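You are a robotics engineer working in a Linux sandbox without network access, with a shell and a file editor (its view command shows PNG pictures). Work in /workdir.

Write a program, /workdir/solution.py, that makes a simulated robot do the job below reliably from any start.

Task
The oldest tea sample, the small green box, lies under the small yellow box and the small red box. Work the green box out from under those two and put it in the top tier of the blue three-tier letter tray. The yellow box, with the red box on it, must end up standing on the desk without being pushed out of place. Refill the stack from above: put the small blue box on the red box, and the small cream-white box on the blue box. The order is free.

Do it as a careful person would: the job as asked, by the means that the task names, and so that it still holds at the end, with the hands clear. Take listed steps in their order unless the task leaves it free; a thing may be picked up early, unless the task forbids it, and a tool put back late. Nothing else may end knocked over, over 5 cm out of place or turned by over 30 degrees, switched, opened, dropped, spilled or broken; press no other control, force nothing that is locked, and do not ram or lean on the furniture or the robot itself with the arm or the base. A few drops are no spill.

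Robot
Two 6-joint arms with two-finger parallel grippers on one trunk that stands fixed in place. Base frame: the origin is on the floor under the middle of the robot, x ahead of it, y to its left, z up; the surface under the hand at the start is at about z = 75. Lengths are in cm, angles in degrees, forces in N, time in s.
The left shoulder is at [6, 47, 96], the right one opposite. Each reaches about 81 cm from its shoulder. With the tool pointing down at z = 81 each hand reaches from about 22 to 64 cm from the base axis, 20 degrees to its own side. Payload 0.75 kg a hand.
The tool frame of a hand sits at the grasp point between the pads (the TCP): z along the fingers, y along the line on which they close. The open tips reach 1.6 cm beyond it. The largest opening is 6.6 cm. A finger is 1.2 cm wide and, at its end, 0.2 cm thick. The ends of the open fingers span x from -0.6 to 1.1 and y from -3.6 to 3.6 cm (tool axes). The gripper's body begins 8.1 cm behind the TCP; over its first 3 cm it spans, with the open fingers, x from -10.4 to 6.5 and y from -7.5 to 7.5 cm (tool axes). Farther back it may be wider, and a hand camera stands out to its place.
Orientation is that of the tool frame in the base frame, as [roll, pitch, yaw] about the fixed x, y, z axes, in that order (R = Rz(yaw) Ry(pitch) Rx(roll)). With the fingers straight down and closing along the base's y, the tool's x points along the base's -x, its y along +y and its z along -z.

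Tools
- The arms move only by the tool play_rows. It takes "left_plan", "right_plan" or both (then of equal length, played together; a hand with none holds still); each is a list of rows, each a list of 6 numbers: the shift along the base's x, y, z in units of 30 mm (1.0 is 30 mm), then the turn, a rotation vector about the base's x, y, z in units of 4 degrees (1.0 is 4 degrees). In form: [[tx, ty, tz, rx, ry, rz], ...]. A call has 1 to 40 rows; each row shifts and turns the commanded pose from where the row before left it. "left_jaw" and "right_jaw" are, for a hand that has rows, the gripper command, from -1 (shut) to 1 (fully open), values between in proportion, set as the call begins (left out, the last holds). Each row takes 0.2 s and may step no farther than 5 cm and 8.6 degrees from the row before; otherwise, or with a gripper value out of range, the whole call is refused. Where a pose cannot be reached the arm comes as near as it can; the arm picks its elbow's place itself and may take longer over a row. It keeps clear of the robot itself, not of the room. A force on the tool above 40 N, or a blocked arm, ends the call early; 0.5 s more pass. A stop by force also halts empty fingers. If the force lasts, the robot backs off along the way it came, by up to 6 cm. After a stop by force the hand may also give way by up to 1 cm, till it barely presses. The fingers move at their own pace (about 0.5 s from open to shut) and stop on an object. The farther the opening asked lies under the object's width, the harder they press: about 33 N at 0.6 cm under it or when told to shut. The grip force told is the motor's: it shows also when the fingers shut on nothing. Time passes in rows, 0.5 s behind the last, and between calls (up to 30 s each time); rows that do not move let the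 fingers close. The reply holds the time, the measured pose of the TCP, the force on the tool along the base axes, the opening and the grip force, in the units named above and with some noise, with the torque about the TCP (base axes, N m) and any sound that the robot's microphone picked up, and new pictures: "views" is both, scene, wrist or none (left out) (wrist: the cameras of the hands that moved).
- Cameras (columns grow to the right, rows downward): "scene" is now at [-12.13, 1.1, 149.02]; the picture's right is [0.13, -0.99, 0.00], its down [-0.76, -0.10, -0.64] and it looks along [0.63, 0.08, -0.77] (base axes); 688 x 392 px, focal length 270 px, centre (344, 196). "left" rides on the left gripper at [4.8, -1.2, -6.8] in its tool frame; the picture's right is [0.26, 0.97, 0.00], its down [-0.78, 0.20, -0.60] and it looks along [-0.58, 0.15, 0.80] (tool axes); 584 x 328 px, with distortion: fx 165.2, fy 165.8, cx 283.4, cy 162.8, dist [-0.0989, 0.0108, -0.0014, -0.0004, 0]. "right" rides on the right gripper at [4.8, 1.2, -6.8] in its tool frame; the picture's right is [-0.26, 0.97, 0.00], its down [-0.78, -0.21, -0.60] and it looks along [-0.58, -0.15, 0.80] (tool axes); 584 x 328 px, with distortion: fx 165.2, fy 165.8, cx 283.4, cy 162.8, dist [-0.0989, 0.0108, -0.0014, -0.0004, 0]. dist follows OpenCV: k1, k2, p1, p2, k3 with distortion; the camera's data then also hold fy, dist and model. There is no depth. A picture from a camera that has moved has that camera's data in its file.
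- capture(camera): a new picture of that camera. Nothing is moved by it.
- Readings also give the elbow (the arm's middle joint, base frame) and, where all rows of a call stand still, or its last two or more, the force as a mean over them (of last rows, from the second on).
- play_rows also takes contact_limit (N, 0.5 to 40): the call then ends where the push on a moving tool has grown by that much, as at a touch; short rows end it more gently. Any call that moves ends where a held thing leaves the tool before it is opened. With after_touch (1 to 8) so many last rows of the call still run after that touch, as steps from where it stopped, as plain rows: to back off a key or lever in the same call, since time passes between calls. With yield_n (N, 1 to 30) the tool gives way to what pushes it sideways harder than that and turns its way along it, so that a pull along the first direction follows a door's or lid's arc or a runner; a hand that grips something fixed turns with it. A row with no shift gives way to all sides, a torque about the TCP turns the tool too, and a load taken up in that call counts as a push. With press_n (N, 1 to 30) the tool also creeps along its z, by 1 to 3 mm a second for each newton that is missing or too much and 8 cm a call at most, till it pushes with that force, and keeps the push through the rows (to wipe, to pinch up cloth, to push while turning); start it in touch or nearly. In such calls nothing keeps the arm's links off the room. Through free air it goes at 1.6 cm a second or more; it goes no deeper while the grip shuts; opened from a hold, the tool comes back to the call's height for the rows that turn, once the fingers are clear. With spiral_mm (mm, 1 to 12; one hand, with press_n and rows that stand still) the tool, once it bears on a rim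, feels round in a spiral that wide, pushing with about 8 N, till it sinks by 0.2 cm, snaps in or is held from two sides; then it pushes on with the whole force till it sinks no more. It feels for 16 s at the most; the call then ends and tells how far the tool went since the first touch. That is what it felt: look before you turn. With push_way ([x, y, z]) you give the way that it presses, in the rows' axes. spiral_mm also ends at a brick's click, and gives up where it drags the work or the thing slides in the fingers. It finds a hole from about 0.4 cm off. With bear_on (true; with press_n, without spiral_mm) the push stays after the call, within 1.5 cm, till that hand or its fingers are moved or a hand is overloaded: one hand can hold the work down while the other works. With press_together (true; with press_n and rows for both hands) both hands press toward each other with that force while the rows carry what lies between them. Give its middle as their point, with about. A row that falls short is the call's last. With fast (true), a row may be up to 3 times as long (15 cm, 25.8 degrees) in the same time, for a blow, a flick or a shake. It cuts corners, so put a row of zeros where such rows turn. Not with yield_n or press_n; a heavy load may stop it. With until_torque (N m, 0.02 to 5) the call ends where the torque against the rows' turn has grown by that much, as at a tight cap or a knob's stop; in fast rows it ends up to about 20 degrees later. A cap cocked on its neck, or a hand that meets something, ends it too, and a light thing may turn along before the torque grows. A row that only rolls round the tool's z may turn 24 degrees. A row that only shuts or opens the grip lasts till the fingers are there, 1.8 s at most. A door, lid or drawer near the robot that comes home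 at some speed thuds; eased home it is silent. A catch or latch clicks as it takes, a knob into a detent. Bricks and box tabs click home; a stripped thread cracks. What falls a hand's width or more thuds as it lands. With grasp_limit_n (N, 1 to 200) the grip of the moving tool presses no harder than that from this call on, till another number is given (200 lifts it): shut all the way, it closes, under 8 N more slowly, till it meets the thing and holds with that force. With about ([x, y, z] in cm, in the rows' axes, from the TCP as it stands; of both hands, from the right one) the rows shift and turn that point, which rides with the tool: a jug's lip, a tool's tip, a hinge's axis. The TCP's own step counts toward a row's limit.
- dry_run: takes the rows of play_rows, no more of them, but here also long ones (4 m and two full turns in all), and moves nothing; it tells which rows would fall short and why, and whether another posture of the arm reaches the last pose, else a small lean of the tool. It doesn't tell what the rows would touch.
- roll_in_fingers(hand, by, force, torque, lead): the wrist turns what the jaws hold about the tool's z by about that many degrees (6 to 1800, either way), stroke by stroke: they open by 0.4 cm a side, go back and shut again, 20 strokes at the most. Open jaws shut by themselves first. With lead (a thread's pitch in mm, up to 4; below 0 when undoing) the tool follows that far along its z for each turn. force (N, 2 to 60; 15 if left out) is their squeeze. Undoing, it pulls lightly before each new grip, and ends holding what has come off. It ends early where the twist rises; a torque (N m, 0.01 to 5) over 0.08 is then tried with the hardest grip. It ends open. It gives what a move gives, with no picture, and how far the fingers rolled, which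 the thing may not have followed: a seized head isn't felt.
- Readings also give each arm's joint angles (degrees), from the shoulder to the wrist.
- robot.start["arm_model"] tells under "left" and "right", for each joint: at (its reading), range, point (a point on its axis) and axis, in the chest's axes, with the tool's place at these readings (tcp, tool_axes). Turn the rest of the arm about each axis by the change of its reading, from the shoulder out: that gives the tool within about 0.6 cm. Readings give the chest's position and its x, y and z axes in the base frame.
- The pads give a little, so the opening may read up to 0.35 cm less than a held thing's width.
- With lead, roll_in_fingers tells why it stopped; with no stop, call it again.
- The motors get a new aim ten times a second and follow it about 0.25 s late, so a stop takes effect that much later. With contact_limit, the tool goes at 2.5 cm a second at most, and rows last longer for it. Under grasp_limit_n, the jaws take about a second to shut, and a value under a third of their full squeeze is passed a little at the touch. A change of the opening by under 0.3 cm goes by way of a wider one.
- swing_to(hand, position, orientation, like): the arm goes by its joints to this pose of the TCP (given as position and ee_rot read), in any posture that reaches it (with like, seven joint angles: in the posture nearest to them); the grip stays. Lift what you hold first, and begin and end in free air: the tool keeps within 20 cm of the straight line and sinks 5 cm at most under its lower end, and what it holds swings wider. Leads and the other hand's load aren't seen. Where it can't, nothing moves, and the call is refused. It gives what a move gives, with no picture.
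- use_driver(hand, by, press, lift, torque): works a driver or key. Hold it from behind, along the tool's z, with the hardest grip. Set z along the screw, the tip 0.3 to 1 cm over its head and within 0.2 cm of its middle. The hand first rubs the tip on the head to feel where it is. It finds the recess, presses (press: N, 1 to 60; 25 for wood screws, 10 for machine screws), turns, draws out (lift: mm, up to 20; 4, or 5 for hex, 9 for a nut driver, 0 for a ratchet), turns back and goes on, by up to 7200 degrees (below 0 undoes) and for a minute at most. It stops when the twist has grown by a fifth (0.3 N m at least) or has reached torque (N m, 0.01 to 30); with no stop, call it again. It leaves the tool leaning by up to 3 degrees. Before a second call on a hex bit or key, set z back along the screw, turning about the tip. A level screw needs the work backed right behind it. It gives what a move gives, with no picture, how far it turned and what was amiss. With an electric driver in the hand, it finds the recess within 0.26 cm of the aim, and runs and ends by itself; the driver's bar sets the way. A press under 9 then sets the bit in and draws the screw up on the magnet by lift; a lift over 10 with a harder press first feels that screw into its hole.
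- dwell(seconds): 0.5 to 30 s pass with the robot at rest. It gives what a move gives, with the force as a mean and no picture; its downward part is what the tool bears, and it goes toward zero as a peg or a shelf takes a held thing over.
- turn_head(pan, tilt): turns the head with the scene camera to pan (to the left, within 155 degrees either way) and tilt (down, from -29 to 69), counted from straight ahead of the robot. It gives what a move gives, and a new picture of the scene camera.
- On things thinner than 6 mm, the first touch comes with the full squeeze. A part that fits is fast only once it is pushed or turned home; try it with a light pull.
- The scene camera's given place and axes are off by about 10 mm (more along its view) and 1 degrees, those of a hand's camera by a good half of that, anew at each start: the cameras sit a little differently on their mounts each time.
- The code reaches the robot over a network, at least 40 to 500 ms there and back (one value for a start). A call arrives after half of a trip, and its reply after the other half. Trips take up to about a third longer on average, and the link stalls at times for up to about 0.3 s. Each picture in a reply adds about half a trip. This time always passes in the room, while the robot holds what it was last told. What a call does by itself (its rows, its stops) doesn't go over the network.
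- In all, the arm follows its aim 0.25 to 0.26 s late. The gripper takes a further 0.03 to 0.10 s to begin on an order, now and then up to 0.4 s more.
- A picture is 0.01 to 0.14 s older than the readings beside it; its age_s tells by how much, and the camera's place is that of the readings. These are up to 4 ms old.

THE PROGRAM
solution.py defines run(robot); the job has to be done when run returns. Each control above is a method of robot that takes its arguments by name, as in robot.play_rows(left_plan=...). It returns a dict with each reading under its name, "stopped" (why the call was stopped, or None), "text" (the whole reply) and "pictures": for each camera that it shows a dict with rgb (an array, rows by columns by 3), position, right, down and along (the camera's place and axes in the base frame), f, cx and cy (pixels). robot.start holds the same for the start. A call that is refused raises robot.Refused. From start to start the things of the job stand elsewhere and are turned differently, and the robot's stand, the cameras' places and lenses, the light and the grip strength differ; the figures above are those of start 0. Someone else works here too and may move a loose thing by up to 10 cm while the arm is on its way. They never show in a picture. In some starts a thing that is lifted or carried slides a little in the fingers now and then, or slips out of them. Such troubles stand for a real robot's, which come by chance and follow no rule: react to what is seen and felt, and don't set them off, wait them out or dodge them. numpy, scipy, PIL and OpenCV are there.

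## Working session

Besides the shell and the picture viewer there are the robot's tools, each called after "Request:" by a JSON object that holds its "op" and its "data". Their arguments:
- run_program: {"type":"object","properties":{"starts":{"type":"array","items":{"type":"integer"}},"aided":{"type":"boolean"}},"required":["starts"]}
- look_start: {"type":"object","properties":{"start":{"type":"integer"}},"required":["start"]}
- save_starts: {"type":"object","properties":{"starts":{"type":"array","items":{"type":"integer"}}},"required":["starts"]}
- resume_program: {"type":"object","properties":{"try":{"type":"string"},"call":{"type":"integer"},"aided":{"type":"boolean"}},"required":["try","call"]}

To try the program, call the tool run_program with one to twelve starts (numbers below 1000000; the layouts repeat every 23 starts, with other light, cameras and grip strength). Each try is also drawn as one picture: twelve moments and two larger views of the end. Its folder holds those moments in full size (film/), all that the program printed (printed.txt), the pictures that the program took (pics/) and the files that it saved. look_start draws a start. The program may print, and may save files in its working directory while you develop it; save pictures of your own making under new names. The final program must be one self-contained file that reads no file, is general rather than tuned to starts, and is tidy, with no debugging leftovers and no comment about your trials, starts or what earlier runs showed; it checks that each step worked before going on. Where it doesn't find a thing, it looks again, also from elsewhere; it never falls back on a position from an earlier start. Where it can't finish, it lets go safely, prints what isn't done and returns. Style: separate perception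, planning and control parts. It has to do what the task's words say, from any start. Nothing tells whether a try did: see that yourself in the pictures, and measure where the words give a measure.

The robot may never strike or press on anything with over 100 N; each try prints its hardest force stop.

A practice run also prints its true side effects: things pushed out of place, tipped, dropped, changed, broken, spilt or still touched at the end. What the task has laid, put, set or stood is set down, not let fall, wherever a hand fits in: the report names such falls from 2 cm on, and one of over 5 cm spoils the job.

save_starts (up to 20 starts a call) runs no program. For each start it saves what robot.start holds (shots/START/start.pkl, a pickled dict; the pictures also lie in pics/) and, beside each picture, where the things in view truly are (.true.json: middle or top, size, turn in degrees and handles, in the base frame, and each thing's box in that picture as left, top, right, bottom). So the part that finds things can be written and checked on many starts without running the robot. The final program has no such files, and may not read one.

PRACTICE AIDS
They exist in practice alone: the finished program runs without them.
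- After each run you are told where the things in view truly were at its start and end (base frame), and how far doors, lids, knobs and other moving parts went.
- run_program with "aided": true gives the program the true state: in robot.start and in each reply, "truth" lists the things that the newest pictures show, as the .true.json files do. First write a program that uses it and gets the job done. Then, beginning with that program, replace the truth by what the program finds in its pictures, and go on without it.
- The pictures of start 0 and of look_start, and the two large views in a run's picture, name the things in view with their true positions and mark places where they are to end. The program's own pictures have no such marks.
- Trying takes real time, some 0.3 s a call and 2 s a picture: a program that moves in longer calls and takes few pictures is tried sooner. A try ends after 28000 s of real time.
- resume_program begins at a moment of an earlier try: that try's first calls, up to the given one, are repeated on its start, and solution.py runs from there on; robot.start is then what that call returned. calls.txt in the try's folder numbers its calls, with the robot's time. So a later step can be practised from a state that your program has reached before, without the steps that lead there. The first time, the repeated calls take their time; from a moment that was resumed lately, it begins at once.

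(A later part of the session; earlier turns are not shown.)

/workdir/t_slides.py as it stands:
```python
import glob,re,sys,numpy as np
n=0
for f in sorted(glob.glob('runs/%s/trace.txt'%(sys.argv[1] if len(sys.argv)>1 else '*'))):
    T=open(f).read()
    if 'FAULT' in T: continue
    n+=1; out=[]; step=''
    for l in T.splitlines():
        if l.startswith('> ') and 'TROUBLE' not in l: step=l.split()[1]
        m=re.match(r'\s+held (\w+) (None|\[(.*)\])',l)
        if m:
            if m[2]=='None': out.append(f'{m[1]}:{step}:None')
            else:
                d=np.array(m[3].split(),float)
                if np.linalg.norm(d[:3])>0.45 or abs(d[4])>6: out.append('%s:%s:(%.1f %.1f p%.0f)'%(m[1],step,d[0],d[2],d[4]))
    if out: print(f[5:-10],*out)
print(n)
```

```bash
cd /workdir; cat src/d_control.py; cat dev_tail.py
```

```text
# ======================================================================================
# Control
# ======================================================================================

ROW = np.repeat([3.0, 4.0], 3)      # what 1.0 in a row stands for
STILL = [0.0] * 6
SOFTNESS = np.array([0.39, 0.2])    # degrees by which shoulder and elbow trail their aim for each N m
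SQUEEZE = 15.0                      # N; the fingers' full force can crush a box


class Trouble(Exception):
    """A step did not work out."""


class Slipped(Trouble):
    """What a hand held has left it."""

    def __init__(self, arm):
        super().__init__(f"the {arm.held.colour} box slipped out of the {arm.side} hand")
        self.arm = arm


class Arm(Limb):
    """One arm. Its poses are true ones, as far as its camera has told them from its readings."""

    def __init__(self, robot, side):
        super().__init__(side)
        self.robot = robot
        self.partner = None
        self.note(robot.start)
        self.view = View(robot.start["pictures"][side])     # its camera's latest picture
        self.mount = inverse(self.read) @ self.view.stated
        self.calibrated = False
        self.doubt = spread(0.7, 3.0)
        self.load = []      # the box in the fingers and any that stands on it, in the tool frame

    def note(self, reply):
        turn = Rotation.from_euler("xyz", reply[self.side + "_ee_rot"], degrees=True)
        self.read = frame(reply[self.side + "_position"], turn.as_matrix())
        self.opening = reply[self.side + "_width"]
        self.twisted = reply[self.side + "_joint angles"][5] < -10      # the wrist is bent the wrong way
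        self.force = np.array(reply.get(self.side + "_mean force", reply[self.side + "_wrist_force"]))

    @property
    def pose(self):
        return frame(self.read[:3, 3] + self.error[:3], self.read[:3, :3] @ rot(self.error[3:]))

    @property
    def held(self):
        return self.load[0] if self.load else None

    @property
    def gripping(self):
        return 2 * BOX[1] - 0.7 < self.opening < 2 * BOX[1] + 0.25

    @property
    def bite(self):
        """How far the fingertips reach down over the sides of the held box."""
        return BOX[2] - apply(inverse(self.held.pose), TIP * UP)[2]

    def holding_at(self, pose):
        """The hand's pose that gives the held box this pose."""
        return pose @ inverse(self.held.pose)

    def load_at(self, height):
        """The pose in which the held box would stand on that level, straight below the hand."""
        pose = self.pose @ self.held.pose
        return level((*pose[:2, 3], height + BOX[2]), heading(pose))

    def parts(self):
        return hand_parts(self.pose, self.opening) + [box.moved(self.pose) for box in self.load]

    def points(self):
        """Points on the hand and its load, also where that would be if it slid down on the way."""
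        return np.vstack([HAND_POINTS] + [apply(box.pose, BOX_POINTS - slide * UP)
                                          for box in self.load for slide in (0, 2)])

    def miss(self, target):
        """How far the hand is from the target: distance and angle."""
        step = difference(self.pose, target)
        return np.linalg.norm(step[:3]), np.linalg.norm(step[3:])

    # ---- its camera

    def snap(self):
        self.view = View(self.send([STILL] * 2, views="wrist")["pictures"][self.side])

    def camera(self):
        return Guess(self.pose @ self.mount, self.doubt, self.pose[:3, 3])

    def correct(self, motion, doubt):
        """Takes in what a picture has told of the hand's true pose."""
        pose = motion @ self.pose
        self.error = np.r_[pose[:3, 3] - self.read[:3, 3], rotvec(self.read[:3, :3].T @ pose[:3, :3])]
        self.doubt = np.maximum(doubt, spread(0.1, 0.4))

    # ---- friction: shoulder and elbow stay put till their aim leads them by enough

    def angles(self, read):
        axis, elbow, wrist = self.linkage(read)
        links = np.array([elbow - SHOULDER[self.side], wrist - elbow])
        upper, fore = np.degrees(np.arctan2(links @ np.cross(axis, UP), links[:, 2]))
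        return np.array([upper, fore - upper])

    def lead(self):
        """How far the aims of shoulder and elbow now lead them, as their torques tell."""
        axis, elbow, wrist = self.linkage(self.read)
        return -SOFTNESS * (np.cross(wrist - [SHOULDER[self.side], elbow], self.force) @ axis) / 100

    def lead_needed(self, read, turn):
        """The lead at which shoulder and elbow turn on that way."""
        reach = np.linalg.norm((self.linkage(read)[2] - SHOULDER[self.side])[:2])
        return SOFTNESS * np.where(turn > 0, (0.6 + 0.03 * reach, 1.4), (-0.8 - 0.06 * reach, -1.9))

    def aim(self, read, lead):
        """The command that leads the joints by so much; never one that would stretch the arm straight."""
        axis, elbow, _ = self.linkage(read)
        shoulder, elbow = (twist(np.r_[0, 0, 0, angle * axis], pivot)
                           for angle, pivot in zip(lead, (SHOULDER[self.side], elbow)))
        aim = shoulder @ elbow @ read
        out = self.linkage(aim)[2] - SHOULDER[self.side]
        return shifted(aim, unit(out) * min(0, LONGEST_REACH + 0.4 - np.linalg.norm(out)))

    # ---- moving

    def order(self, control, **arguments):
        """Gives the robot an order, and takes in its reply."""
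        try:
            reply = control(**arguments)
        except self.robot.Refused as refusal:
            raise Trouble(f"the {self.side} arm refused a move: {refusal}") from None
        for arm in (self, self.partner):
            arm.note(reply)
        for arm in (self, self.partner):
            if arm.load and not arm.gripping:
                raise Slipped(arm)
        return reply

    def send(self, rows, **options):
        return self.order(self.robot.play_rows, **{self.side + "_plan": rows}, **options)

    def swing(self, pose):
        """Goes to the pose by the joints, into a posture like the one that the arm began with."""
        angles = Rotation.from_matrix(pose[:3, :3]).as_euler("xyz", degrees=True)
        self.doubt = spread(0.7, 3.0)
        self.order(self.robot.swing_to, hand=self.side, position=pose[:3, 3].tolist(), orientation=angles.tolist(),
                   like=list(self.robot.start[self.side + "_joint angles"]))

    def follow(self, aims, **options):
        """Plays the steps between the aims; returns whether they were stopped early."""
        rows = [(difference(*pair) / ROW).tolist() for pair in itertools.pairwise(aims)] + [STILL] * 2
        for first in range(0, len(rows), 40):
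            reply = self.send(rows[first:first + 40], **options)
            if reply["stopped"] or "out of reach" in reply["text"]:
                self.send([STILL] * 3)
                return True
        return False

    def play(self, poses, sinking=False):
        """Moves through the poses, counting from where the hand is and making up for friction.
        A sinking arm never has its shoulder turned back, which could lift the hand.

        Returns whether it was stopped early."""
        path, lead = [self.read] + list(self.as_read(poses)), self.lead()
        aims = [self.aim(self.read, lead)]
        for before, after in itertools.pairwise(path):
            turn = self.angles(after) - self.angles(before)
            turn[0] = 1 if sinking else turn[0]
            last, lead = lead, np.where(np.abs(turn) > 0.06, self.lead_needed(after, turn), lead)
            if np.abs(lead - last).max() > 0.4:
                aims.append(self.aim(before, lead))
            aims.append(self.aim(after, lead))
            step = difference(before, after)
            growth = spread(0.02, 0.07) * (np.linalg.norm(step[:3]) + np.linalg.norm(step[3:]) / 2)
            self.doubt = np.minimum(self.doubt + growth, spread(0.7, 3.0))
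        return self.follow(aims)

    def move(self, target, pace=2.0, within=0.3, tries=3):
        """Moves straight to the target and makes up what the soft joints leave short."""
        stops = 0
        for _ in range(tries):
            stops += self.play(between(self.pose, target, pace))
            distance, angle = self.miss(target)
            if stops > 1 or (distance < within and angle < 6 * within):
                return

    def feel_to(self, target, within=0.25):
        """Moves to the target in stages so short that the soft joints can't press hard on anything.

        Returns False where something holds the hand back."""
        stages = between(self.pose, target, 1.9)
        for stage in stages:
            self.move(stage, pace=0.6, within=within if stage is stages[-1] else 0.45, tries=2)
            if self.miss(stage)[0] > 0.75:
                self.move(stage, pace=0.6, tries=1)
            if self.miss(stage)[0] > 0.75:
                return False
        return True

    def touch_down(self, target):
        """Sinks a little past the target, till something bears the hand, and eases the push on it.

        Returns whether anything does."""
        for depth in (0.4, 0.9, 1.4, 1.9):
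            self.play(between(self.pose, shifted(target, -depth * UP), 0.4), sinking=True)
            short = self.pose[2, 3] - target[2, 3] + depth
            if 0.25 < short < depth + 1.8:
                self.follow([self.read, shifted(self.read, min(short, 0.4) * UP)])
                return True
        return False

    def slide(self, shift, force):
        """Sinks onto the level surface just below, and moves over it while pressing down on it."""
        path = [self.read] * 9 + between(self.read, shifted(self.read, shift), 0.4)
        self.follow(path, press_n=force, push_way=[0, 0, -1])

    def set_jaw(self, opening):
        self.send([STILL] * 6, grasp_limit_n=SQUEEZE, **{self.side + "_jaw": 2 * opening / OPEN - 1})


# ---- development logging
import pickle, time, traceback
np.set_printoptions(precision=2, suppress=True, linewidth=220)
LOG = []; CALLS = []
import builtins
def print(*a):
    with open('trace.txt', 'a') as f: builtins.print(*a, file=f)
    if not str(a[0]).startswith(('  ', 'LOOK', '>')): builtins.print(*a)
def _desc(P):
    return '(%.2f %.2f %.2f az%.1f t%.1f)' % (*P[:3, 3], heading(P), np.degrees(np.arcsin(-P[2, 0])))
class _Robot:
    def __init__(s, robot):
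        s.robot, s.start, s.Refused, s.n, s.last = robot, robot.start, robot.Refused, 0, robot.start
    def __getattr__(s, name):
        def call(**kw):
            s.n += 1; s.last = getattr(s.robot, name)(**kw)
            for k, v in s.last.items():
                if v and (k in ('stopped', 'heard') or 'out of reach' in k): print('  !! #%d' % s.n, k[:12], str(v)[:170])
            CALLS.append((name, kw, {k: v for k, v in s.last.items() if k not in ('pictures',)}))
            return s.last
        return call
_why = ['']
_play = Arm.play
def _play2(self, poses, **k):
    try:
        return _play(self, poses, **k)
    finally:
        r = self.robot.last; d = difference(poses[-1], self.pose)
        print('  #%d t%.0f %s n%d to %s miss %s %s F%s w%.2f %s %s' % (self.robot.n, r['time_s'], self.side[0], len(poses), _desc(poses[-1]), d[:3], d[3:].round(1), self.force.round(0), self.opening, "", _why[0])); _why[0] = ''
Arm.play = _play2
_jaw = Arm.set_jaw
def _jaw2(self, opening):
    p = self.pose; _jaw(self, opening)
    print('  #%d jaw %s %.1f -> w%.2f moved %s F%s' % (self.robot.n, self.side[0], opening, self.opening, difference(p, self.pose), self.force.round(0)), self.robot.last[self.side + '_gripper_force'])
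Arm.set_jaw = _jaw2
_init = View.__init__
def _init2(self, picture):
    _init(self, picture); self.picture = picture
View.__init__ = _init2
_observe = World.observe
def _observe2(self, view, camera, blockers=(), sought=()):
    import copy
    before = copy.deepcopy(self); t0 = time.process_time()
    out = _observe(self, view, camera, blockers, sought)
    LOG.append(dict(picture=view.picture, camera=camera, blockers=blockers, sought=sought, before=before, after=copy.deepcopy(self), motion=out[1], seen=list(out[0]), depth=view.free_depth.astype('f2'), n=_JOB[0].robot.n,
                    held=[b.moved(out[1] @ a.pose) for a in _JOB[0].arms for b in a.load if np.allclose(a.pose[:3, 3], camera.pivot)], hand=[(a.pose, a.mount, a.opening) for a in _JOB[0].arms if np.allclose(a.pose[:3, 3], camera.pivot)]))
    print('LOOK %d #%d' % (len(LOG) - 1, _JOB[0].robot.n), difference(frame(camera.pivot), out[1] @ frame(camera.pivot)), ' '.join('%s[s%.2f n%d %.1f %.1f %.0f]' % (g[0], out[0][g[0]].support, out[0][g[0]].seen, *self[g[0]].place[:2], heading(self[g[0]].pose)) for g in self.groups if g[0] in out[0]), 'cpu %.1f' % (time.process_time() - t0))
    return out
World.observe = _observe2
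_singly = World.fit_singly
def _singly2(self, view, camera, colours, hands):
    _singly(self, view, camera, colours, hands)
    if 'yellow' in colours: builtins.print('pair', *[(self[c].place - _JOB[0].home[:3, 3])[:2] for c in colours])
    print('   singly', *[(c, self[c].place[:2], round(heading(self[c].pose))) for c in colours])
World.fit_singly = _singly2
_refit = refit_load
def refit_load(view, mount, boxes, *a):
    out = _refit(view, mount, boxes, *a)
    print('   held', boxes[0].colour, None if out is boxes else difference(boxes[0].pose, out[0].pose))
    return out
def _trace(cls, name):
    f = getattr(cls, name)
    def g(self, *a, **k):
        print('>', name, *[x.side if isinstance(x, Arm) else x if isinstance(x, (str, Grasp)) else '' for x in a])
        try:
            return f(self, *a, **k)
        except Trouble as t:
            if not hasattr(t, 'told'): print('> TROUBLE', name, t); t.told = 1
            raise
    setattr(cls, name, g)
for _n in [n for n, f in vars(Job).items() if callable(f) and n not in ('__init__', 'hands', 'look', 'overlook', 'travel', 'park', 'sight', 'next_step', 'obstacles', 'stands_right', 'refuge', 'mind_hold', 'lies_clear', 'face_front', 'attempt', 'goal_of', 'aside', 'release', 'line_up', 'looks_at', 'let_go') and not isinstance(f, staticmethod)]:
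    _trace(Job, _n)
_JOB = []
_jinit = Job.__init__
def _jinit2(self, robot):
    _JOB[:] = [self]; _jinit(self, robot)
Job.__init__ = _jinit2
_run = run
def _plain(x):
    if isinstance(x, World): return ('World', {k: _plain(v) for k, v in x.things.items()}, x.groups, x.lost)
    if isinstance(x, Thing): return ('Thing', type(x).__name__, x.colour, x.pose, x.parts, x.doubt)
    if isinstance(x, Guess): return ('Guess', x.pose, x.sigma, x.pivot)
    if isinstance(x, list): return [_plain(v) for v in x]
    return x
def run(robot):
    LOG.clear(); CALLS[:] = [('start', {}, {k: v for k, v in robot.start.items() if k != 'pictures'})]
    try:
        _run(_Robot(robot))
    except Exception:
        print('  ', traceback.format_exc()); print('CRASH', traceback.format_exc().strip().splitlines()[-1])
    finally:
        import gzip
        pickle.dump(CALLS, open('calls.pkl', 'wb'))
        pickle.dump([{k: _plain(v) for k, v in e.items()} for e in LOG], gzip.open('looks.pkl.gz', 'wb', 1))
```

```bash
cd /workdir; grep -n -A12 -B6 "held yellow \[-0.12" runs/033_start138/trace.txt | cut -c1-180; python3 t_slides.py 'runs/03[23]*' 2>&1 | tail -30
```

```text
27-  #20 jaw l 0.0 -> w5.81 moved [-0.01 -0.05 -0.13 -0.2  -0.1   0.04] F[ 3. -4.  6.] 15.5
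28-  #21 t58 l n3 to (32.61 5.87 84.09 az-0.1 t-10.0) miss [ 0.23 -0.29  0.31] [-0.4 -0.6 -0.1] F[-1.  2. -9.] w5.81  
29-  #22 t60 l n1 to (32.61 5.87 84.09 az-0.1 t-10.0) miss [ 0.   -0.11  0.2 ] [-0.2  0.  -0.1] F[ 11. -15.  -4.] w5.81  
30-> pull
31-> stand_by
32-LOOK 6 #23 [0.04 0.06 0.08 0.03 0.03 0.09] tray[s0.97 n57 65.1 2.4 -0] green[s0.71 n15 32.0 5.8 -1] blue[s0.71 n33 37.2 -5.0 36] white[s0.85 n33 38.6 -15.0 13] cpu 1.0
33:   held yellow [-0.12 -0.    1.45 -0.26  0.07 -0.3 ]
34-  #24 t64 l n2 to (32.59 5.78 85.64 az-0.2 t-10.0) miss [-0.17  0.17 -0.41] [ 0.4  0.5 -0.2] F[-1.  1. -9.] w5.81  
35-  #25 t66 l n1 to (32.65 5.79 85.64 az-1.1 t-9.9) miss [ 0.03  0.15 -0.16] [ 0.3 -0.   0.5] F[-2.  3. -9.] w5.81  
36-> lower left 
37-  #26 t67 l n1 to (32.65 5.79 85.14 az-1.1 t-9.9) miss [-0.06  0.2  -0.08] [ 0.3 -0.   0.2] F[ 3. -3.  5.] w5.81  
38-  #27 t69 l n1 to (32.65 5.79 85.14 az-1.1 t-9.9) miss [ 0.03 -0.1  -0.03] [-0.1  0.1 -0.2] F[-12.  18.  -1.] w5.81  
39-  #28 t71 l n4 to (32.65 5.79 83.74 az-1.1 t-9.9) miss [-0.13  0.01  0.49] [-0.3  0.1  0.1] F[ 0.  1. 11.] w5.81  
40-  #30 jaw l 6.6 -> w6.60 moved [ 0.02  0.02  0.    0.1  -0.1  -0.02] F[ 4. -3.  0.] 0.1
41-> withdraw left
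42-  #31 t78 l n4 to (32.23 5.83 87.73 az-1.1 t-9.9) miss [-0.07  0.24 -1.11] [ 1.1  1.  -0. ] F[-0.  1. -9.] w6.60  
43-  #32 t80 l n4 to (31.86 6.08 90.12 az-1.1 t-10.9) miss [-0.02 -0.09 -0.23] [ 0.2  0.2 -0.2] F[-1.  2. -9.] w6.60  
44-  #33 t81 l n4 to (31.54 6.00 93.39 az-1.3 t-11.1) miss [ 0.08  0.14 -0.23] [ 0.   0.1 -0.2] F[ 0.  1. -9.] w6.60  
45-> TROUBLE pull the yellow box slid in the fingers
0
```

```bash
cd /workdir; cat src/a_geometry.py; cat src/c_planning.py
```

```text
"""Works the green tea box out from under its stack, files it in the letter tray, refills the stack.

The left hand holds the yellow box, with the red one on it, just clear of the green box while the
right hand slides that out, and then sets the two down where they stood. Every grip and set-down is
lined up with the hand's own camera. Lengths are in cm, angles in degrees, poses are 4 x 4 matrices.
"""
import copy
import itertools
from dataclasses import dataclass
from functools import partial

import cv2
import numpy as np
from scipy.spatial.transform import Rotation

# ======================================================================================
# Geometry
# ======================================================================================

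DESK = 75.0
BOX = np.array([3.75, 3.0, 2.25])      # half sizes of a tea box: length, width, height
TIER = np.array([12.0, 15.0, 2.5])     # half sizes of a tier of the tray
TIER_PITCH = 10.8
TOP_FLOOR = 2 * TIER_PITCH + 0.4       # heights of the top tier's floor and rim over the desk
TOP_RIM = 2 * TIER_PITCH + 2 * TIER[2]
OPEN = 6.6
HANDS = ("left", "right")
UP = np.array([0.0, 0.0, 1.0])

# Sections of a finger in the tool frame: z, x from, x to, inner and outer y beyond half the opening.
FINGER = np.array([[-7.5, -1.7, 2.1, 0.55, 2.55], [-5.6, -1.7, 2.1, 0.55, 2.55],
                   [-5.2, -2.6, 3.1, 0.55, 2.55], [-4.0, -2.5, 3.0, 0.45, 2.4],
                   [-2.0, -1.6, 2.0, 0.3, 1.8], [0.0, -0.9, 1.3, 0.1, 0.9],
                   [1.6, -0.4, 0.9, 0.0, 0.25]])
TIP = 1.6
PINCH = 0.8 * UP        # the middle of where the pads bear on a box


def unit(vectors):
    return vectors / np.linalg.norm(vectors, axis=-1, keepdims=True)


def rot(vector):
    return Rotation.from_rotvec(vector, degrees=True).as_matrix()


def rotvec(matrix):
    return Rotation.from_matrix(matrix).as_rotvec(degrees=True)


def frame(position=(0, 0, 0), rotation=np.eye(3)):
    pose = np.eye(4)
    pose[:3, :3], pose[:3, 3] = rotation, position
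    return pose


def level(position, yaw):
    return frame(position, rot([0, 0, yaw]))


def inverse(pose):
    return frame(-pose[:3, :3].T @ pose[:3, 3], pose[:3, :3].T)


def apply(pose, points):
    return points @ pose[:3, :3].T + pose[:3, 3]


def twist(step, pivot):
    """The motion that turns by step[3:] about the pivot and then shifts by step[:3]."""
    turn = rot(step[3:])
    return frame(pivot + step[:3] - turn @ pivot, turn)


def difference(start, end):
    """The shift and the rotation vector that lead from one pose to another."""
    return np.r_[end[:3, 3] - start[:3, 3], rotvec(end[:3, :3] @ start[:3, :3].T)]


def stepped(pose, step):
    return twist(np.asarray(step, float), pose[:3, 3]) @ pose


def shifted(pose, shift):
    return frame(pose[:3, 3] + shift, pose[:3, :3])


def between(start, end, pace):
    """Evenly spaced poses that lead from start to end, at most pace cm or twice as many degrees apart."""
    step = difference(start, end)
    count = max(1, int(np.ceil(max(np.linalg.norm(step[:3]), np.linalg.norm(step[3:]) / 2) / pace)))
    return [stepped(start, step * (index + 1) / count) for index in range(count)]


def offset(pose, back, side, up):
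    """The pose shifted backwards, to the left and up, as seen along its own heading."""
    return shifted(pose, rot([0, 0, heading(pose)]) @ (-back, side, up))


def heading(pose):
    """The direction in plan that lies square to the pose's y axis: a box's or a hand's yaw."""
    return np.degrees(np.arctan2(-pose[0, 1], pose[1, 1]))


def wrap(angle, period=360):
    return (angle + period / 2) % period - period / 2


def ramp(value, zero, one):
    return np.clip((value - zero) / (one - zero), 0, 1)


def shell(half, spacing=1.6):
    """Points on the surface of a cuboid."""
    axes = [np.linspace(-h, h, int(np.ceil(2 * h / spacing)) + 1) for h in half]
    points = np.stack(np.meshgrid(*axes), -1).reshape(-1, 3)
    return points[np.isclose(np.abs(points), half).any(1)]


def cuboid_edges(half):
    """For each edge of a cuboid: on which side of the middle it lies, its direction, points on it."""
    for axis, side, other_side in itertools.product(range(3), (-1, 1), (-1, 1)):
        signs, along, end = np.roll([0, side, other_side], axis), np.eye(3)[axis], half[axis] - 0.4
        yield signs, along, signs * half + np.linspace(-end, end, int(np.ceil(4 * end ** 0.7)))[:, None] * along


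BOX_POINTS = shell(BOX)
# A tier's edges, as points and directions; on its open side the upper edge is that of its floor.
TIER_EDGES = np.array([(point - (tuple(signs) == (0, 1, 1)) * (TOP_RIM - TOP_FLOOR) * UP, along)
                       for signs, along, points in cuboid_edges(TIER) for point in points])


class Thing:
    """A rigid thing made of cuboids, each given by its middle and its half sizes."""
    period = 180        # the turn in plan after which it looks the same

    def __init__(self, colour, pose, parts, doubt=(0.0, 0.0)):
        self.colour, self.pose = colour, pose
        self.parts = [(np.array(middle, float), np.array(half, float)) for middle, half in parts]
        self.doubt = doubt      # how well its place and its yaw are known

    @property
    def place(self):
        return self.pose[:3, 3]

    @property
    def foot(self):
        middle, half = self.parts[0]
        return self.place + (middle[2] - half[2]) * UP

    @property
    def top(self):
        """The height of the face on which something else could stand."""
        return self.foot[2] + 2 * self.parts[0][1][2]

    def at(self, pose):
        return type(self)(self.colour, pose, self.parts, self.doubt)

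    def moved(self, motion):
        return self.at(motion @ self.pose)

    def corners(self):
        signs = np.array(list(itertools.product((-1, 1), repeat=3)))
        return apply(self.pose, np.vstack([middle + signs * half for middle, half in self.parts]))

    def distance(self, points):
        """Signed distance of the points from its surface."""
        local = apply(inverse(self.pose), points)
        beyond = [np.abs(local - middle) - half for middle, half in self.parts]
        return np.min([np.linalg.norm(np.maximum(b, 0), axis=-1) + np.minimum(b.max(-1), 0)
                       for b in beyond], axis=0)

    def hides(self, eye, points):
        """Which of the points it hides from the eye."""
        back = inverse(self.pose)
        start = apply(back, eye)
        rays = apply(back, points) - start + 1e-9
        hidden = np.zeros(len(points), bool)
        for middle, half in self.parts:
            low, high = (middle - half + 0.08 - start) / rays, (middle + half - 0.08 - start) / rays
            enter, leave = np.minimum(low, high).max(1), np.maximum(low, high).min(1)
            hidden |= (enter < leave) & (enter > 0) & (enter < 1)
        return hidden

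    def edges(self, eye):
        """Points on the edges that face the eye, each with its edge's direction and, where the
        edge is part of the outline, the direction that leads out of the outline. That one fades
        as the face beside the edge is seen more and more aslant, for then its colour is lost."""
        found = []
        for middle, half in self.parts:
            seen_from = apply(inverse(self.pose), eye) - middle
            for signs, along, points in cuboid_edges(half):
                facing = (signs * seen_from - half) / np.linalg.norm(seen_from)
                faces = np.count_nonzero(facing > 0)
                if faces:
                    outward = unit(np.cross(along, signs * half - seen_from))
                    outward *= (faces == 1) * np.sign(outward @ signs) * ramp(facing.max(), 0.08, 0.28)
                    found += [(middle + point, along, outward) for point in points]
        points, along, outward = np.reshape(found, (-1, 3, 3)).transpose(1, 0, 2)
        turn = self.pose[:3, :3].T
        return apply(self.pose, points), along @ turn, outward @ turn


def tier_parts(height):
    """The floor and the three walls of a tier of the tray; it is open towards its own y."""
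    parts = []
    for axis, side in ((2, -1), (0, -1), (0, 1), (1, -1)):
        middle, half = (height + TIER[2]) * UP, TIER.copy()
        middle[axis] += side * (TIER[axis] - 0.2)
        half[axis] = 0.2
        parts.append((middle, half))
    return parts


class Tray(Thing):
    """The letter tray: to a hand it is a block with a rim, to a camera three tiers."""
    period = 360

    def edges(self, eye):
        eye, found = apply(inverse(self.pose), eye), []
        for height in TIER_PITCH * np.arange(3):
            points, along = TIER_EDGES[:, 0] + (height + TIER[2]) * UP, TIER_EDGES[:, 1]
            across = unit(np.cross(along, points - eye))
            tier = Thing(self.colour, np.eye(4), tier_parts(height))
            sides = [tier.hides(eye, eye + 9 * (points + 0.7 * side * across - eye)) for side in (-1, 1)]
            found.append((points, along, across * np.subtract(*sides, dtype=float)[:, None]))
        points, along, outward = (np.concatenate(column) for column in zip(*found))
        turn = self.pose[:3, :3].T
        return apply(self.pose, points), along @ turn, outward @ turn


def letter_tray(pose, doubt=(1.5, 3.0)):
    block = (TOP_FLOOR / 2 * UP, (*TIER[:2], TOP_FLOOR / 2))
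    return Tray("tray", pose, [block] + tier_parts(2 * TIER_PITCH)[1:], doubt)


def tea_box(colour, pose, doubt=(1.0, 5.0)):
    return Thing(colour, pose, [((0, 0, 0), BOX)], doubt)


def tipped(pitch):
    """The pose of a box that is tipped over one end, relative to the pose in which it lies flat."""
    return twist(np.r_[0, 0, 0, 0, pitch, 0], BOX * (np.sign(pitch), 0, -1))


def cuboid(pose, half):
    return Thing("dark", pose, [((0, 0, 0), half)])


DESKTOP = cuboid(frame((50, 0, DESK - 5)), (100, 100, 5))
# The plate on which the robot's own arms are mounted.
PLATE = cuboid(frame((-2.5, 0, 80.0)), (20, 48, 3.3))
# The space to the left of the stack where the desk's other things lie, relative to the stack's foot.
CLUTTER = cuboid(frame((14, 34.3, 4.0)), (15.5, 20, 6.2))
# A hand behind its fingers, in the tool frame: rail, motor, the two camera housings, wrist.
HOUSINGS = [cuboid(frame(middle, rot([0, lean, 0])), half) for middle, half, lean in (
    ((0.25, 0, -8.7), (1.95, 7.5, 1.2), 0), ((-0.65, 0, -11.45), (2.85, 2.5, 1.55), 0),
    ((5.1, 0, -8.0), (0.8, 2.2, 0.8), -36), ((-8.3, 0, -11.3), (2.1, 2.2, 1.3), 25),
    ((0, 0, -17.5), (2.6, 2.6, 4.5), 0))]


def hand_parts(pose, opening):
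    """A hand as cuboids, for the other hand to keep clear of and for cameras not to look through."""
    fingers = [cuboid(frame(((x0 + x1) / 2, side * (opening / 2 + y1 / 2), (z + upper[0]) / 2)),
                      ((x1 - x0) / 2, y1 / 2, (upper[0] - z) / 2))
               for (z, x0, x1, _, y1), upper in itertools.pairwise(FINGER[[0, 2, 4, 5, 6]]) for side in (-1, 1)]
    return [part.moved(pose) for part in fingers + HOUSINGS]


# ======================================================================================
# Planning
# ======================================================================================

SHOULDER = {"left": np.array([6.0, 47.0, 96.0]), "right": np.array([6.0, -47.0, 96.0])}
UPPER_ARM, FOREARM, HAND_LENGTH = 30.6, 30.0, 20.0
FOREARM_RADIUS = 3.0
LONGEST_REACH = 59.6        # from shoulder to wrist
LOWEST_ELBOW = 101.3        # the shoulder's joint ends there
TOO_DEAR = 9.0              # a plan that costs more is not carried out


def tool(position, azimuth, tilt):
    """A hand's pose: fingers down, then swung forward by tilt towards the azimuth."""
    return frame(position, rot([0, 0, azimuth]) @ rot([0, 180 - tilt, 0]))


def hand_points(opening):
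    """Points on a hand's surface, in the tool frame."""
    depths = np.linspace(FINGER[0, 0], TIP, 13)
    x0, x1, y0, y1 = (np.interp(depths, FINGER[:, 0], column) for column in FINGER.T[1:])
    fingers = [np.c_[x, side * (opening / 2 + y), depths]
               for side in (-1, 1) for x in (x0, (x0 + x1) / 2, x1) for y in (y0, y1)]
    return np.vstack(fingers + [apply(part.pose, shell(part.parts[0][1])) for part in HOUSINGS])


SHOVING_GAP = 2.5
HAND_POINTS, SHOVING_POINTS = hand_points(OPEN), hand_points(SHOVING_GAP)


def clearance(poses, points, obstacles):
    """For each pose, the least distance between the points that ride on it and the obstacles."""
    poses = np.asarray(poses)
    placed = points @ np.swapaxes(poses[..., :3, :3], -1, -2) + poses[..., None, :3, 3]
    return np.min([thing.distance(placed).min(-1) for thing in obstacles], axis=0)


def room_cost(room, wanted=2.5, least=0.6):
    """Nothing where there is ample room, more as it gets tight, and steeply more below the least."""
    return np.maximum(wanted - room, 0) ** 2 + 40 * np.maximum(least - room, 0)


def varied(places, costs, apart, count):
    """The indices of so many of the cheapest places, with some reluctance to name neighbours."""
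    chosen = []
    for _ in range(count):
        chosen.append(costs.argmin())
        costs = costs + 3 * (np.linalg.norm(places - places[chosen[-1]], axis=1) < apart)
    return chosen


class Limb:
    """An arm as the planner knows it: its reach, and how its hand lies off its readings."""

    def __init__(self, side):
        self.side = side
        self.error = np.zeros(6)    # a shift in the base frame, a turn in the tool frame

    def as_read(self, poses):
        """The readings at which the hand would truly have these poses."""
        poses = np.array(poses)
        poses[..., :3, 3] -= self.error[:3]
        poses[..., :3, :3] = poses[..., :3, :3] @ rot(-self.error[3:])
        return poses

    def linkage(self, reads):
        """For these readings: the level axis on which shoulder and elbow turn, the elbow, the wrist."""
        shoulder = SHOULDER[self.side]
        out = reads[..., :3, 3] - HAND_LENGTH * reads[..., :3, 2] - shoulder
        span = np.linalg.norm(out, axis=-1, keepdims=True)
        axis = unit(np.cross(UP, out))
        along = np.minimum((span ** 2 + UPPER_ARM ** 2 - FOREARM ** 2) / (2 * span), UPPER_ARM)
        elbow = (along * out + np.sqrt(UPPER_ARM ** 2 - along ** 2) * np.cross(out, axis)) / span
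        return axis, shoulder + elbow, shoulder + out

    def posture(self, poses):
        """For each pose: the reach to spare (cm; negative also near a joint's stop) and the bend
        of the wrist (degrees; a nearly straight wrist is ill controlled)."""
        reads = self.as_read(poses)
        axis, elbow, wrist = self.linkage(reads)
        span = np.linalg.norm(wrist - SHOULDER[self.side], axis=1)
        forearm = unit(wrist - elbow)
        turn = np.stack([np.cross(axis, forearm), axis, forearm], 1) @ reads[:, :3, :3]
        bend = np.degrees(np.arccos(np.clip(turn[:, 2, 2], -1, 1)))
        roll = np.degrees(np.arctan2(turn[:, 1, 2], turn[:, 0, 2]))
        spin = np.degrees(np.arctan2(turn[:, 2, 1], -turn[:, 2, 0]))
        joints = np.min([118 - bend, 130 - abs(roll), 165 - abs(spin)], axis=0) / 5
        return np.min([LONGEST_REACH - span, span - 22, elbow[:, 2] - LOWEST_ELBOW, joints], axis=0), bend

    def forearm_room(self, poses, obstacles):
        """For each pose, the least distance between the forearm and the obstacles."""
        _, elbow, wrist = self.linkage(self.as_read(poses))
        points = np.linspace(elbow, wrist, 12)
        return np.min([thing.distance(points).min(0) for thing in obstacles], axis=0) - FOREARM_RADIUS

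    def cost(self, poses):
        """For each pose, how awkward it is for the arm."""
        spare, bend = self.posture(poses)
        return (0.5 * room_cost(spare, 1.8, 0) + (np.maximum(5 - spare, 0) / 5) ** 2
                + (np.maximum(30 - bend, 0) / 9) ** 2)

    def sweep(self, start, end, dip, pace):
        """Poses from start to end, turning the way round that keeps the wrist off its stop.

        Halfway, the fingers point lower by the dip."""
        yaws = []
        for pose in (start, end):
            out = pose[:3, 3] - HAND_LENGTH * pose[:3, 2] - SHOULDER[self.side]
            azimuth = np.degrees(np.arctan2(out[1], out[0]))
            yaws.append(azimuth + wrap(heading(pose) - azimuth))
        turn = yaws[1] - yaws[0]
        step = difference(start, stepped(end, [0, 0, 0, 0, 0, -turn]))
        angle = np.hypot(np.linalg.norm(step[3:]) + np.pi * dip, turn) + np.linalg.norm(step[3:]) / 2
        count = int(max(np.linalg.norm(step[:3]), angle / 2) / pace) + 1
        return [stepped(stepped(start, step * share), [0, 0, 0, 0, 0, turn * share])
                @ frame(rotation=rot([0, dip * np.sin(np.pi * share), 0]))
                for share in np.arange(1, count + 1) / count]

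    def route(self, start, goal, points, obstacles, pace):
        """Poses from start to goal: up or back, across and down, no farther out than clear passage
        needs. They keep off a straight wrist, through which the arm would come out twisted."""
        best = np.inf, None
        rises = (0, 3, 6, 10, 15)
        for way in sorted(itertools.product((0, 6), rises, rises, (0, 15, 30)), key=sum):
            if best[0] < 0.03 * sum(way):
                break
            first, last = offset(start, way[0], 0, way[1]), offset(goal, 0, 0, way[2])
            across = self.sweep(first, last, way[3], pace)
            spare, bend = self.posture([first] * any(way[:2]) + across)
            cost = 0.03 * sum(way) + 4 * max(0, -spare.min()) + (max(0, 24 - bend.min()) / 6) ** 2
            if cost < best[0]:
                cost += room_cost(min(clearance([first] + across, points, obstacles).min(),
                                      self.forearm_room(across, obstacles).min()), 3.5)
            if cost < best[0] and not (way[0] and self.scrapes(start, first, points, obstacles)):
                best = cost, between(start, first, pace) + across + between(last, goal, pace)
        return best[1]

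    @staticmethod
    def scrapes(start, end, points, obstacles):
        """Whether the straight way leads the hand closer to anything that it is close to."""
        path = [start] + between(start, end, 1.0)
        rooms = np.array([clearance(path, points, [thing]) for thing in obstacles])
        return (rooms.min(1) < np.minimum(rooms[:, 0] - 0.05, 2)).any()


@dataclass
class Goal:
    """Where a box may be set down: its poses on a base (None for the desk), and their costs."""
    base: str
    poses: np.ndarray
    hovers: np.ndarray      # the box's pose just before each set-down
    costs: np.ndarray

    def origin(self, world):
        return world[self.base].pose if self.base else np.eye(4)


def on_box(base):
    """On top of a box, in line with it as far as the arm allows."""
    turns = np.array([0, -8, 8, -16, 16, -24, 24])
    poses = np.array([level((0, 0, 2 * BOX[2]), flip + turn) for flip in (0, 180) for turn in turns])
    return Goal(base, poses, frame(3.5 * UP) @ poses, np.tile(np.abs(turns) / 8, 2))


def in_tray():
    """On the floor of the top tier. Far out, the box may touch down with its far edge first."""
    options = []
    for yaw, pitch in itertools.product(range(0, 360, 10), (0, 4, 8, 12)):
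        flat = level((0, 0, TOP_FLOOR + BOX[2]), yaw)
        pose = flat @ tipped(pitch)
        corners = np.vstack([tea_box("green", either).corners()[:, :2] for either in (flat, pose)])
        for place in itertools.product(range(-7, 8), range(-10, 11), [0]):
            room = (TIER[:2] - 0.4 - np.abs(corners + place[:2])).min()
            if room > 1.2:
                options.append((shifted(pose, place), shifted(flat, place + (TOP_RIM - TOP_FLOOR + 2) * UP),
                                room_cost(room) + (pitch / 10) ** 2))
    return Goal("tray", *map(np.array, zip(*options)))


def on_desk(world, colour, keep_free):
    """On a free part of the desk, from which the box is easily taken up again, also from the front.

    One that has swung in the fingers may touch down on an edge, and settle from there."""
    middle = np.array([35.0, world["tray"].place[1] - 12.5, DESK + BOX[2]])
    ways = np.array(list(itertools.product(range(-8, 13, 2), range(-2, 23, 2), (-20, 0, 25), (0, 180))))
    poses = np.array([level(middle + (x, y, 0), flip + turn - 10) for x, y, turn, flip in ways])
    obstacles = world.obstacles(colour) + keep_free
    hands = [level(pose[:3, 3], wrap(heading(pose), 180)) @ tool((-1, 0, 0.7), 0, 50) for pose in poses]
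    costs = (room_cost(clearance(poses, BOX_POINTS, obstacles), 6.0, 2.5) / 4
             + np.minimum(room_cost(clearance(hands, HAND_POINTS, obstacles), 2.0, 1.2), 3)
             + np.linalg.norm(ways[:, :3] / (12, 12, 40), axis=1))
    pitches = range(-48, 49, 12)
    poses = np.vstack([poses @ tipped(pitch) for pitch in pitches])
    return Goal(None, poses, frame(3.5 * UP) @ poses, np.hstack([costs + abs(pitch) / 6 for pitch in pitches]))


def plan_set_down(limb, grip, goal, world, colour, limit=TOO_DEAR, most=1200):
    """The cheapest of the goal's poses for a box with that pose in the hand: its cost and index.

    At most so many poses are tried, and none that is sure to cost more than the limit."""
    hands, hovers = (goal.origin(world) @ poses @ inverse(grip) for poses in (goal.poses, goal.hovers))
    bounds = goal.costs + np.maximum(limb.cost(hands), limb.cost(hovers))
    obstacles = [DESKTOP] + world.obstacles(colour, None if goal.base == "tray" else goal.base)
    order = np.argsort(bounds)[:most]
    best = np.inf, None
    for chunk in (order[first:first + 60] for first in range(0, len(order), 60)):
        if bounds[chunk[0]] > min(best[0] - 0.15, limit) and best[1] is not None:
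            break
        costs = bounds[chunk] + room_cost(clearance(hands[chunk], HAND_POINTS, obstacles), wanted=2.2)
        if costs.min() < best[0]:
            best = costs.min(), chunk[costs.argmin()]
    return best


@dataclass
class Grasp:
    """A way to take a box by its long sides, from one end (flip 0) or from the other (180)."""
    flip: float
    tilt: float
    back: float     # of the TCP from the box's middle, towards the hand
    up: float
    lean: float     # of the way in

    def pose(self, box, distance=0.0):
        """The hand's pose that far out on its way in."""
        out = distance * rot([0, -self.lean, 0])[:, 2]
        return box.pose @ level((0, 0, 0), self.flip) @ tool(out + (-self.back, 0, self.up), 0, self.tilt)

    def grip(self):
        """The box's pose in the hand."""
        return inverse(tool((-self.back, 0, self.up), 0, self.tilt))

    def entry(self, top=BOX[2]):
        """How far out the fingertips stand just clear of that height over the box's middle."""
        lowest = apply(inverse(self.grip()), HAND_POINTS)[:, 2].min()
        return (top + 0.8 - lowest) / np.cos(np.radians(self.lean))


def grasps(limbs, world, colour, failed=()):
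    """The ways to take a box, each as cost, limb and grasp; the cheapest first.

    Grasps that are turned like one of the failed poses of a hand cost more."""
    box, obstacles = world[colour], world.obstacles(colour)
    options = []
    levers, heights = (-1.4, -0.7, 0, 0.8, 1.6), (0.7, 1.4)
    for flip, tilt, lever, up in itertools.product((0, 180), range(-20, 51, 10), levers, heights):
        grasp = Grasp(flip, tilt, lever + PINCH[2] * np.sin(np.radians(tilt)), up, tilt / 2)
        path = [grasp.pose(box, distance) for distance in (0, 3, 7)]
        own = (room_cost(clearance(path, HAND_POINTS, obstacles).min(), least=0.9) + ((tilt - 35) / 40) ** 2
               + 0.5 * lever ** 2 + 0.3 * (up - 0.7)
               + sum(np.linalg.norm(difference(pose, path[0])[3:]) < 15 for pose in failed))
        options += [(own + limb.cost(path).max() + room_cost(limb.forearm_room(path, obstacles).min()), limb, grasp)
                    for limb in limbs]
    return sorted(options, key=lambda option: option[0])


def plan_grasp(limbs, world, colour, goal, failed=()):
    """The cheapest way to take a box so that it can be set down at the goal: cost, limb, grasp."""
    best, set_downs = (TOO_DEAR, None, None), {}
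    for cost, limb, grasp in grasps(limbs, world, colour, failed):
        if cost > best[0] - 0.1:
            break
        key = limb.side, grasp.tilt, grasp.back, grasp.up
        if key not in set_downs:
            set_downs[key] = plan_set_down(limb, grasp.grip(), goal, world, colour)[0]
        if cost + set_downs[key] < best[0]:
            best = cost + set_downs[key], limb, grasp
    return best


def plan_stroke(limbs, box, shift, obstacles):
    """The cheapest way to slide a box by that shift: cost, limb, the hand's pose with its tips on the box."""
    options = []
    for azimuth, tilt in itertools.product(range(0, 360, 15), (0, 15, 30, 45)):
        hand = tool(box.place + BOX[2] * UP - unit(shift), azimuth, tilt) @ frame((0, 0, -TIP))
        path = [shifted(hand, way) for way in (5 * UP, 0, shift / 2, shift)]
        room = clearance(path, SHOVING_POINTS, obstacles).min()
        options += [(room_cost(min(room, limb.forearm_room(path, obstacles).min())) + limb.cost(path).max()
                     + (tilt / 30) ** 2 + abs(hand[:3, 1] @ unit(shift)), limb, hand) for limb in limbs]
    return min(options, key=lambda option: option[0])


def plan_shove(limbs, world, colour, lane=()):
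    """How to slide a box that is hemmed in, or in a lane that must be free, to where it can be taken.

    Returns the limb, the hand's pose with its tips on the box, and the shift; None if there is no way."""
    box, obstacles = world[colour], world.obstacles(colour)
    shifts = np.array([length * rot([0, 0, azimuth])[:, 0]
                       for length in (3, 4.5, 6, 8, 10, 13) for azimuth in range(0, 360, 15)])
    paths = np.array([[shifted(box.pose, share * shift) for share in np.linspace(0, 1, 8)] for shift in shifts])
    rooms = clearance(paths, BOX_POINTS, obstacles)
    costs = 0.3 * np.linalg.norm(shifts, axis=1) + 0.1 * np.maximum(7 - rooms[:, -1], 0) ** 2
    costs[rooms.min(1) < min(rooms[0, 0] - 0.1, 1.5)] = np.inf
    costs[paths[:, -1, 1, 3] < min(world["tray"].place[1] - TIER[1], box.place[1] - 0.1)] = np.inf
    if len(lane):
        costs += [room_cost(box.at(pose).distance(lane).min(), 3.0, 2.0) for pose in paths[:, -1]]
    best = 4 * TOO_DEAR, None
    for index in dict.fromkeys(varied(shifts, costs, 2.5, 18)):
        if costs[index] > best[0] - 3:
            continue
        cost, limb, hand = plan_stroke(limbs, box, shifts[index], obstacles)
        if cost < TOO_DEAR:
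            taking = grasps(limbs, world.having(box.at(paths[index, -1])), colour)[0][0]
            cost += costs[index] + min(taking, 2 * TOO_DEAR)
            if cost < best[0]:
                best = cost, (limb, hand, shifts[index])
    return best[1]


def plan_vantages(limb, pose, nearest, points, obstacles, merit):
    """Three poses about the given one, at least so far behind it, from which a hand may look; the best first."""
    backs, sides, rises, dips = nearest + np.arange(0, 19, 3), (-10, -6, 0, 6, 10), (0, 3), (0, 20)
    ways = np.array(list(itertools.product(backs, sides, rises, dips)))
    poses = np.array([offset(pose, *way[:3]) @ frame(rotation=rot([0, way[3], 0])) for way in ways])
    ways = ways / (1, 1, 1, 2)
    room = np.minimum(clearance(poses, points, obstacles), limb.forearm_room(poses, obstacles))
    costs = (limb.cost(poses) + room_cost(room, 2.5, 1.0) + 0.1 * np.linalg.norm(ways, axis=1)
             + 0.2 * np.maximum(-10 - poses[:, 1, 3], 0) - [merit(pose) for pose in poses])
    return poses[varied(ways, costs, 5, 3)]
```

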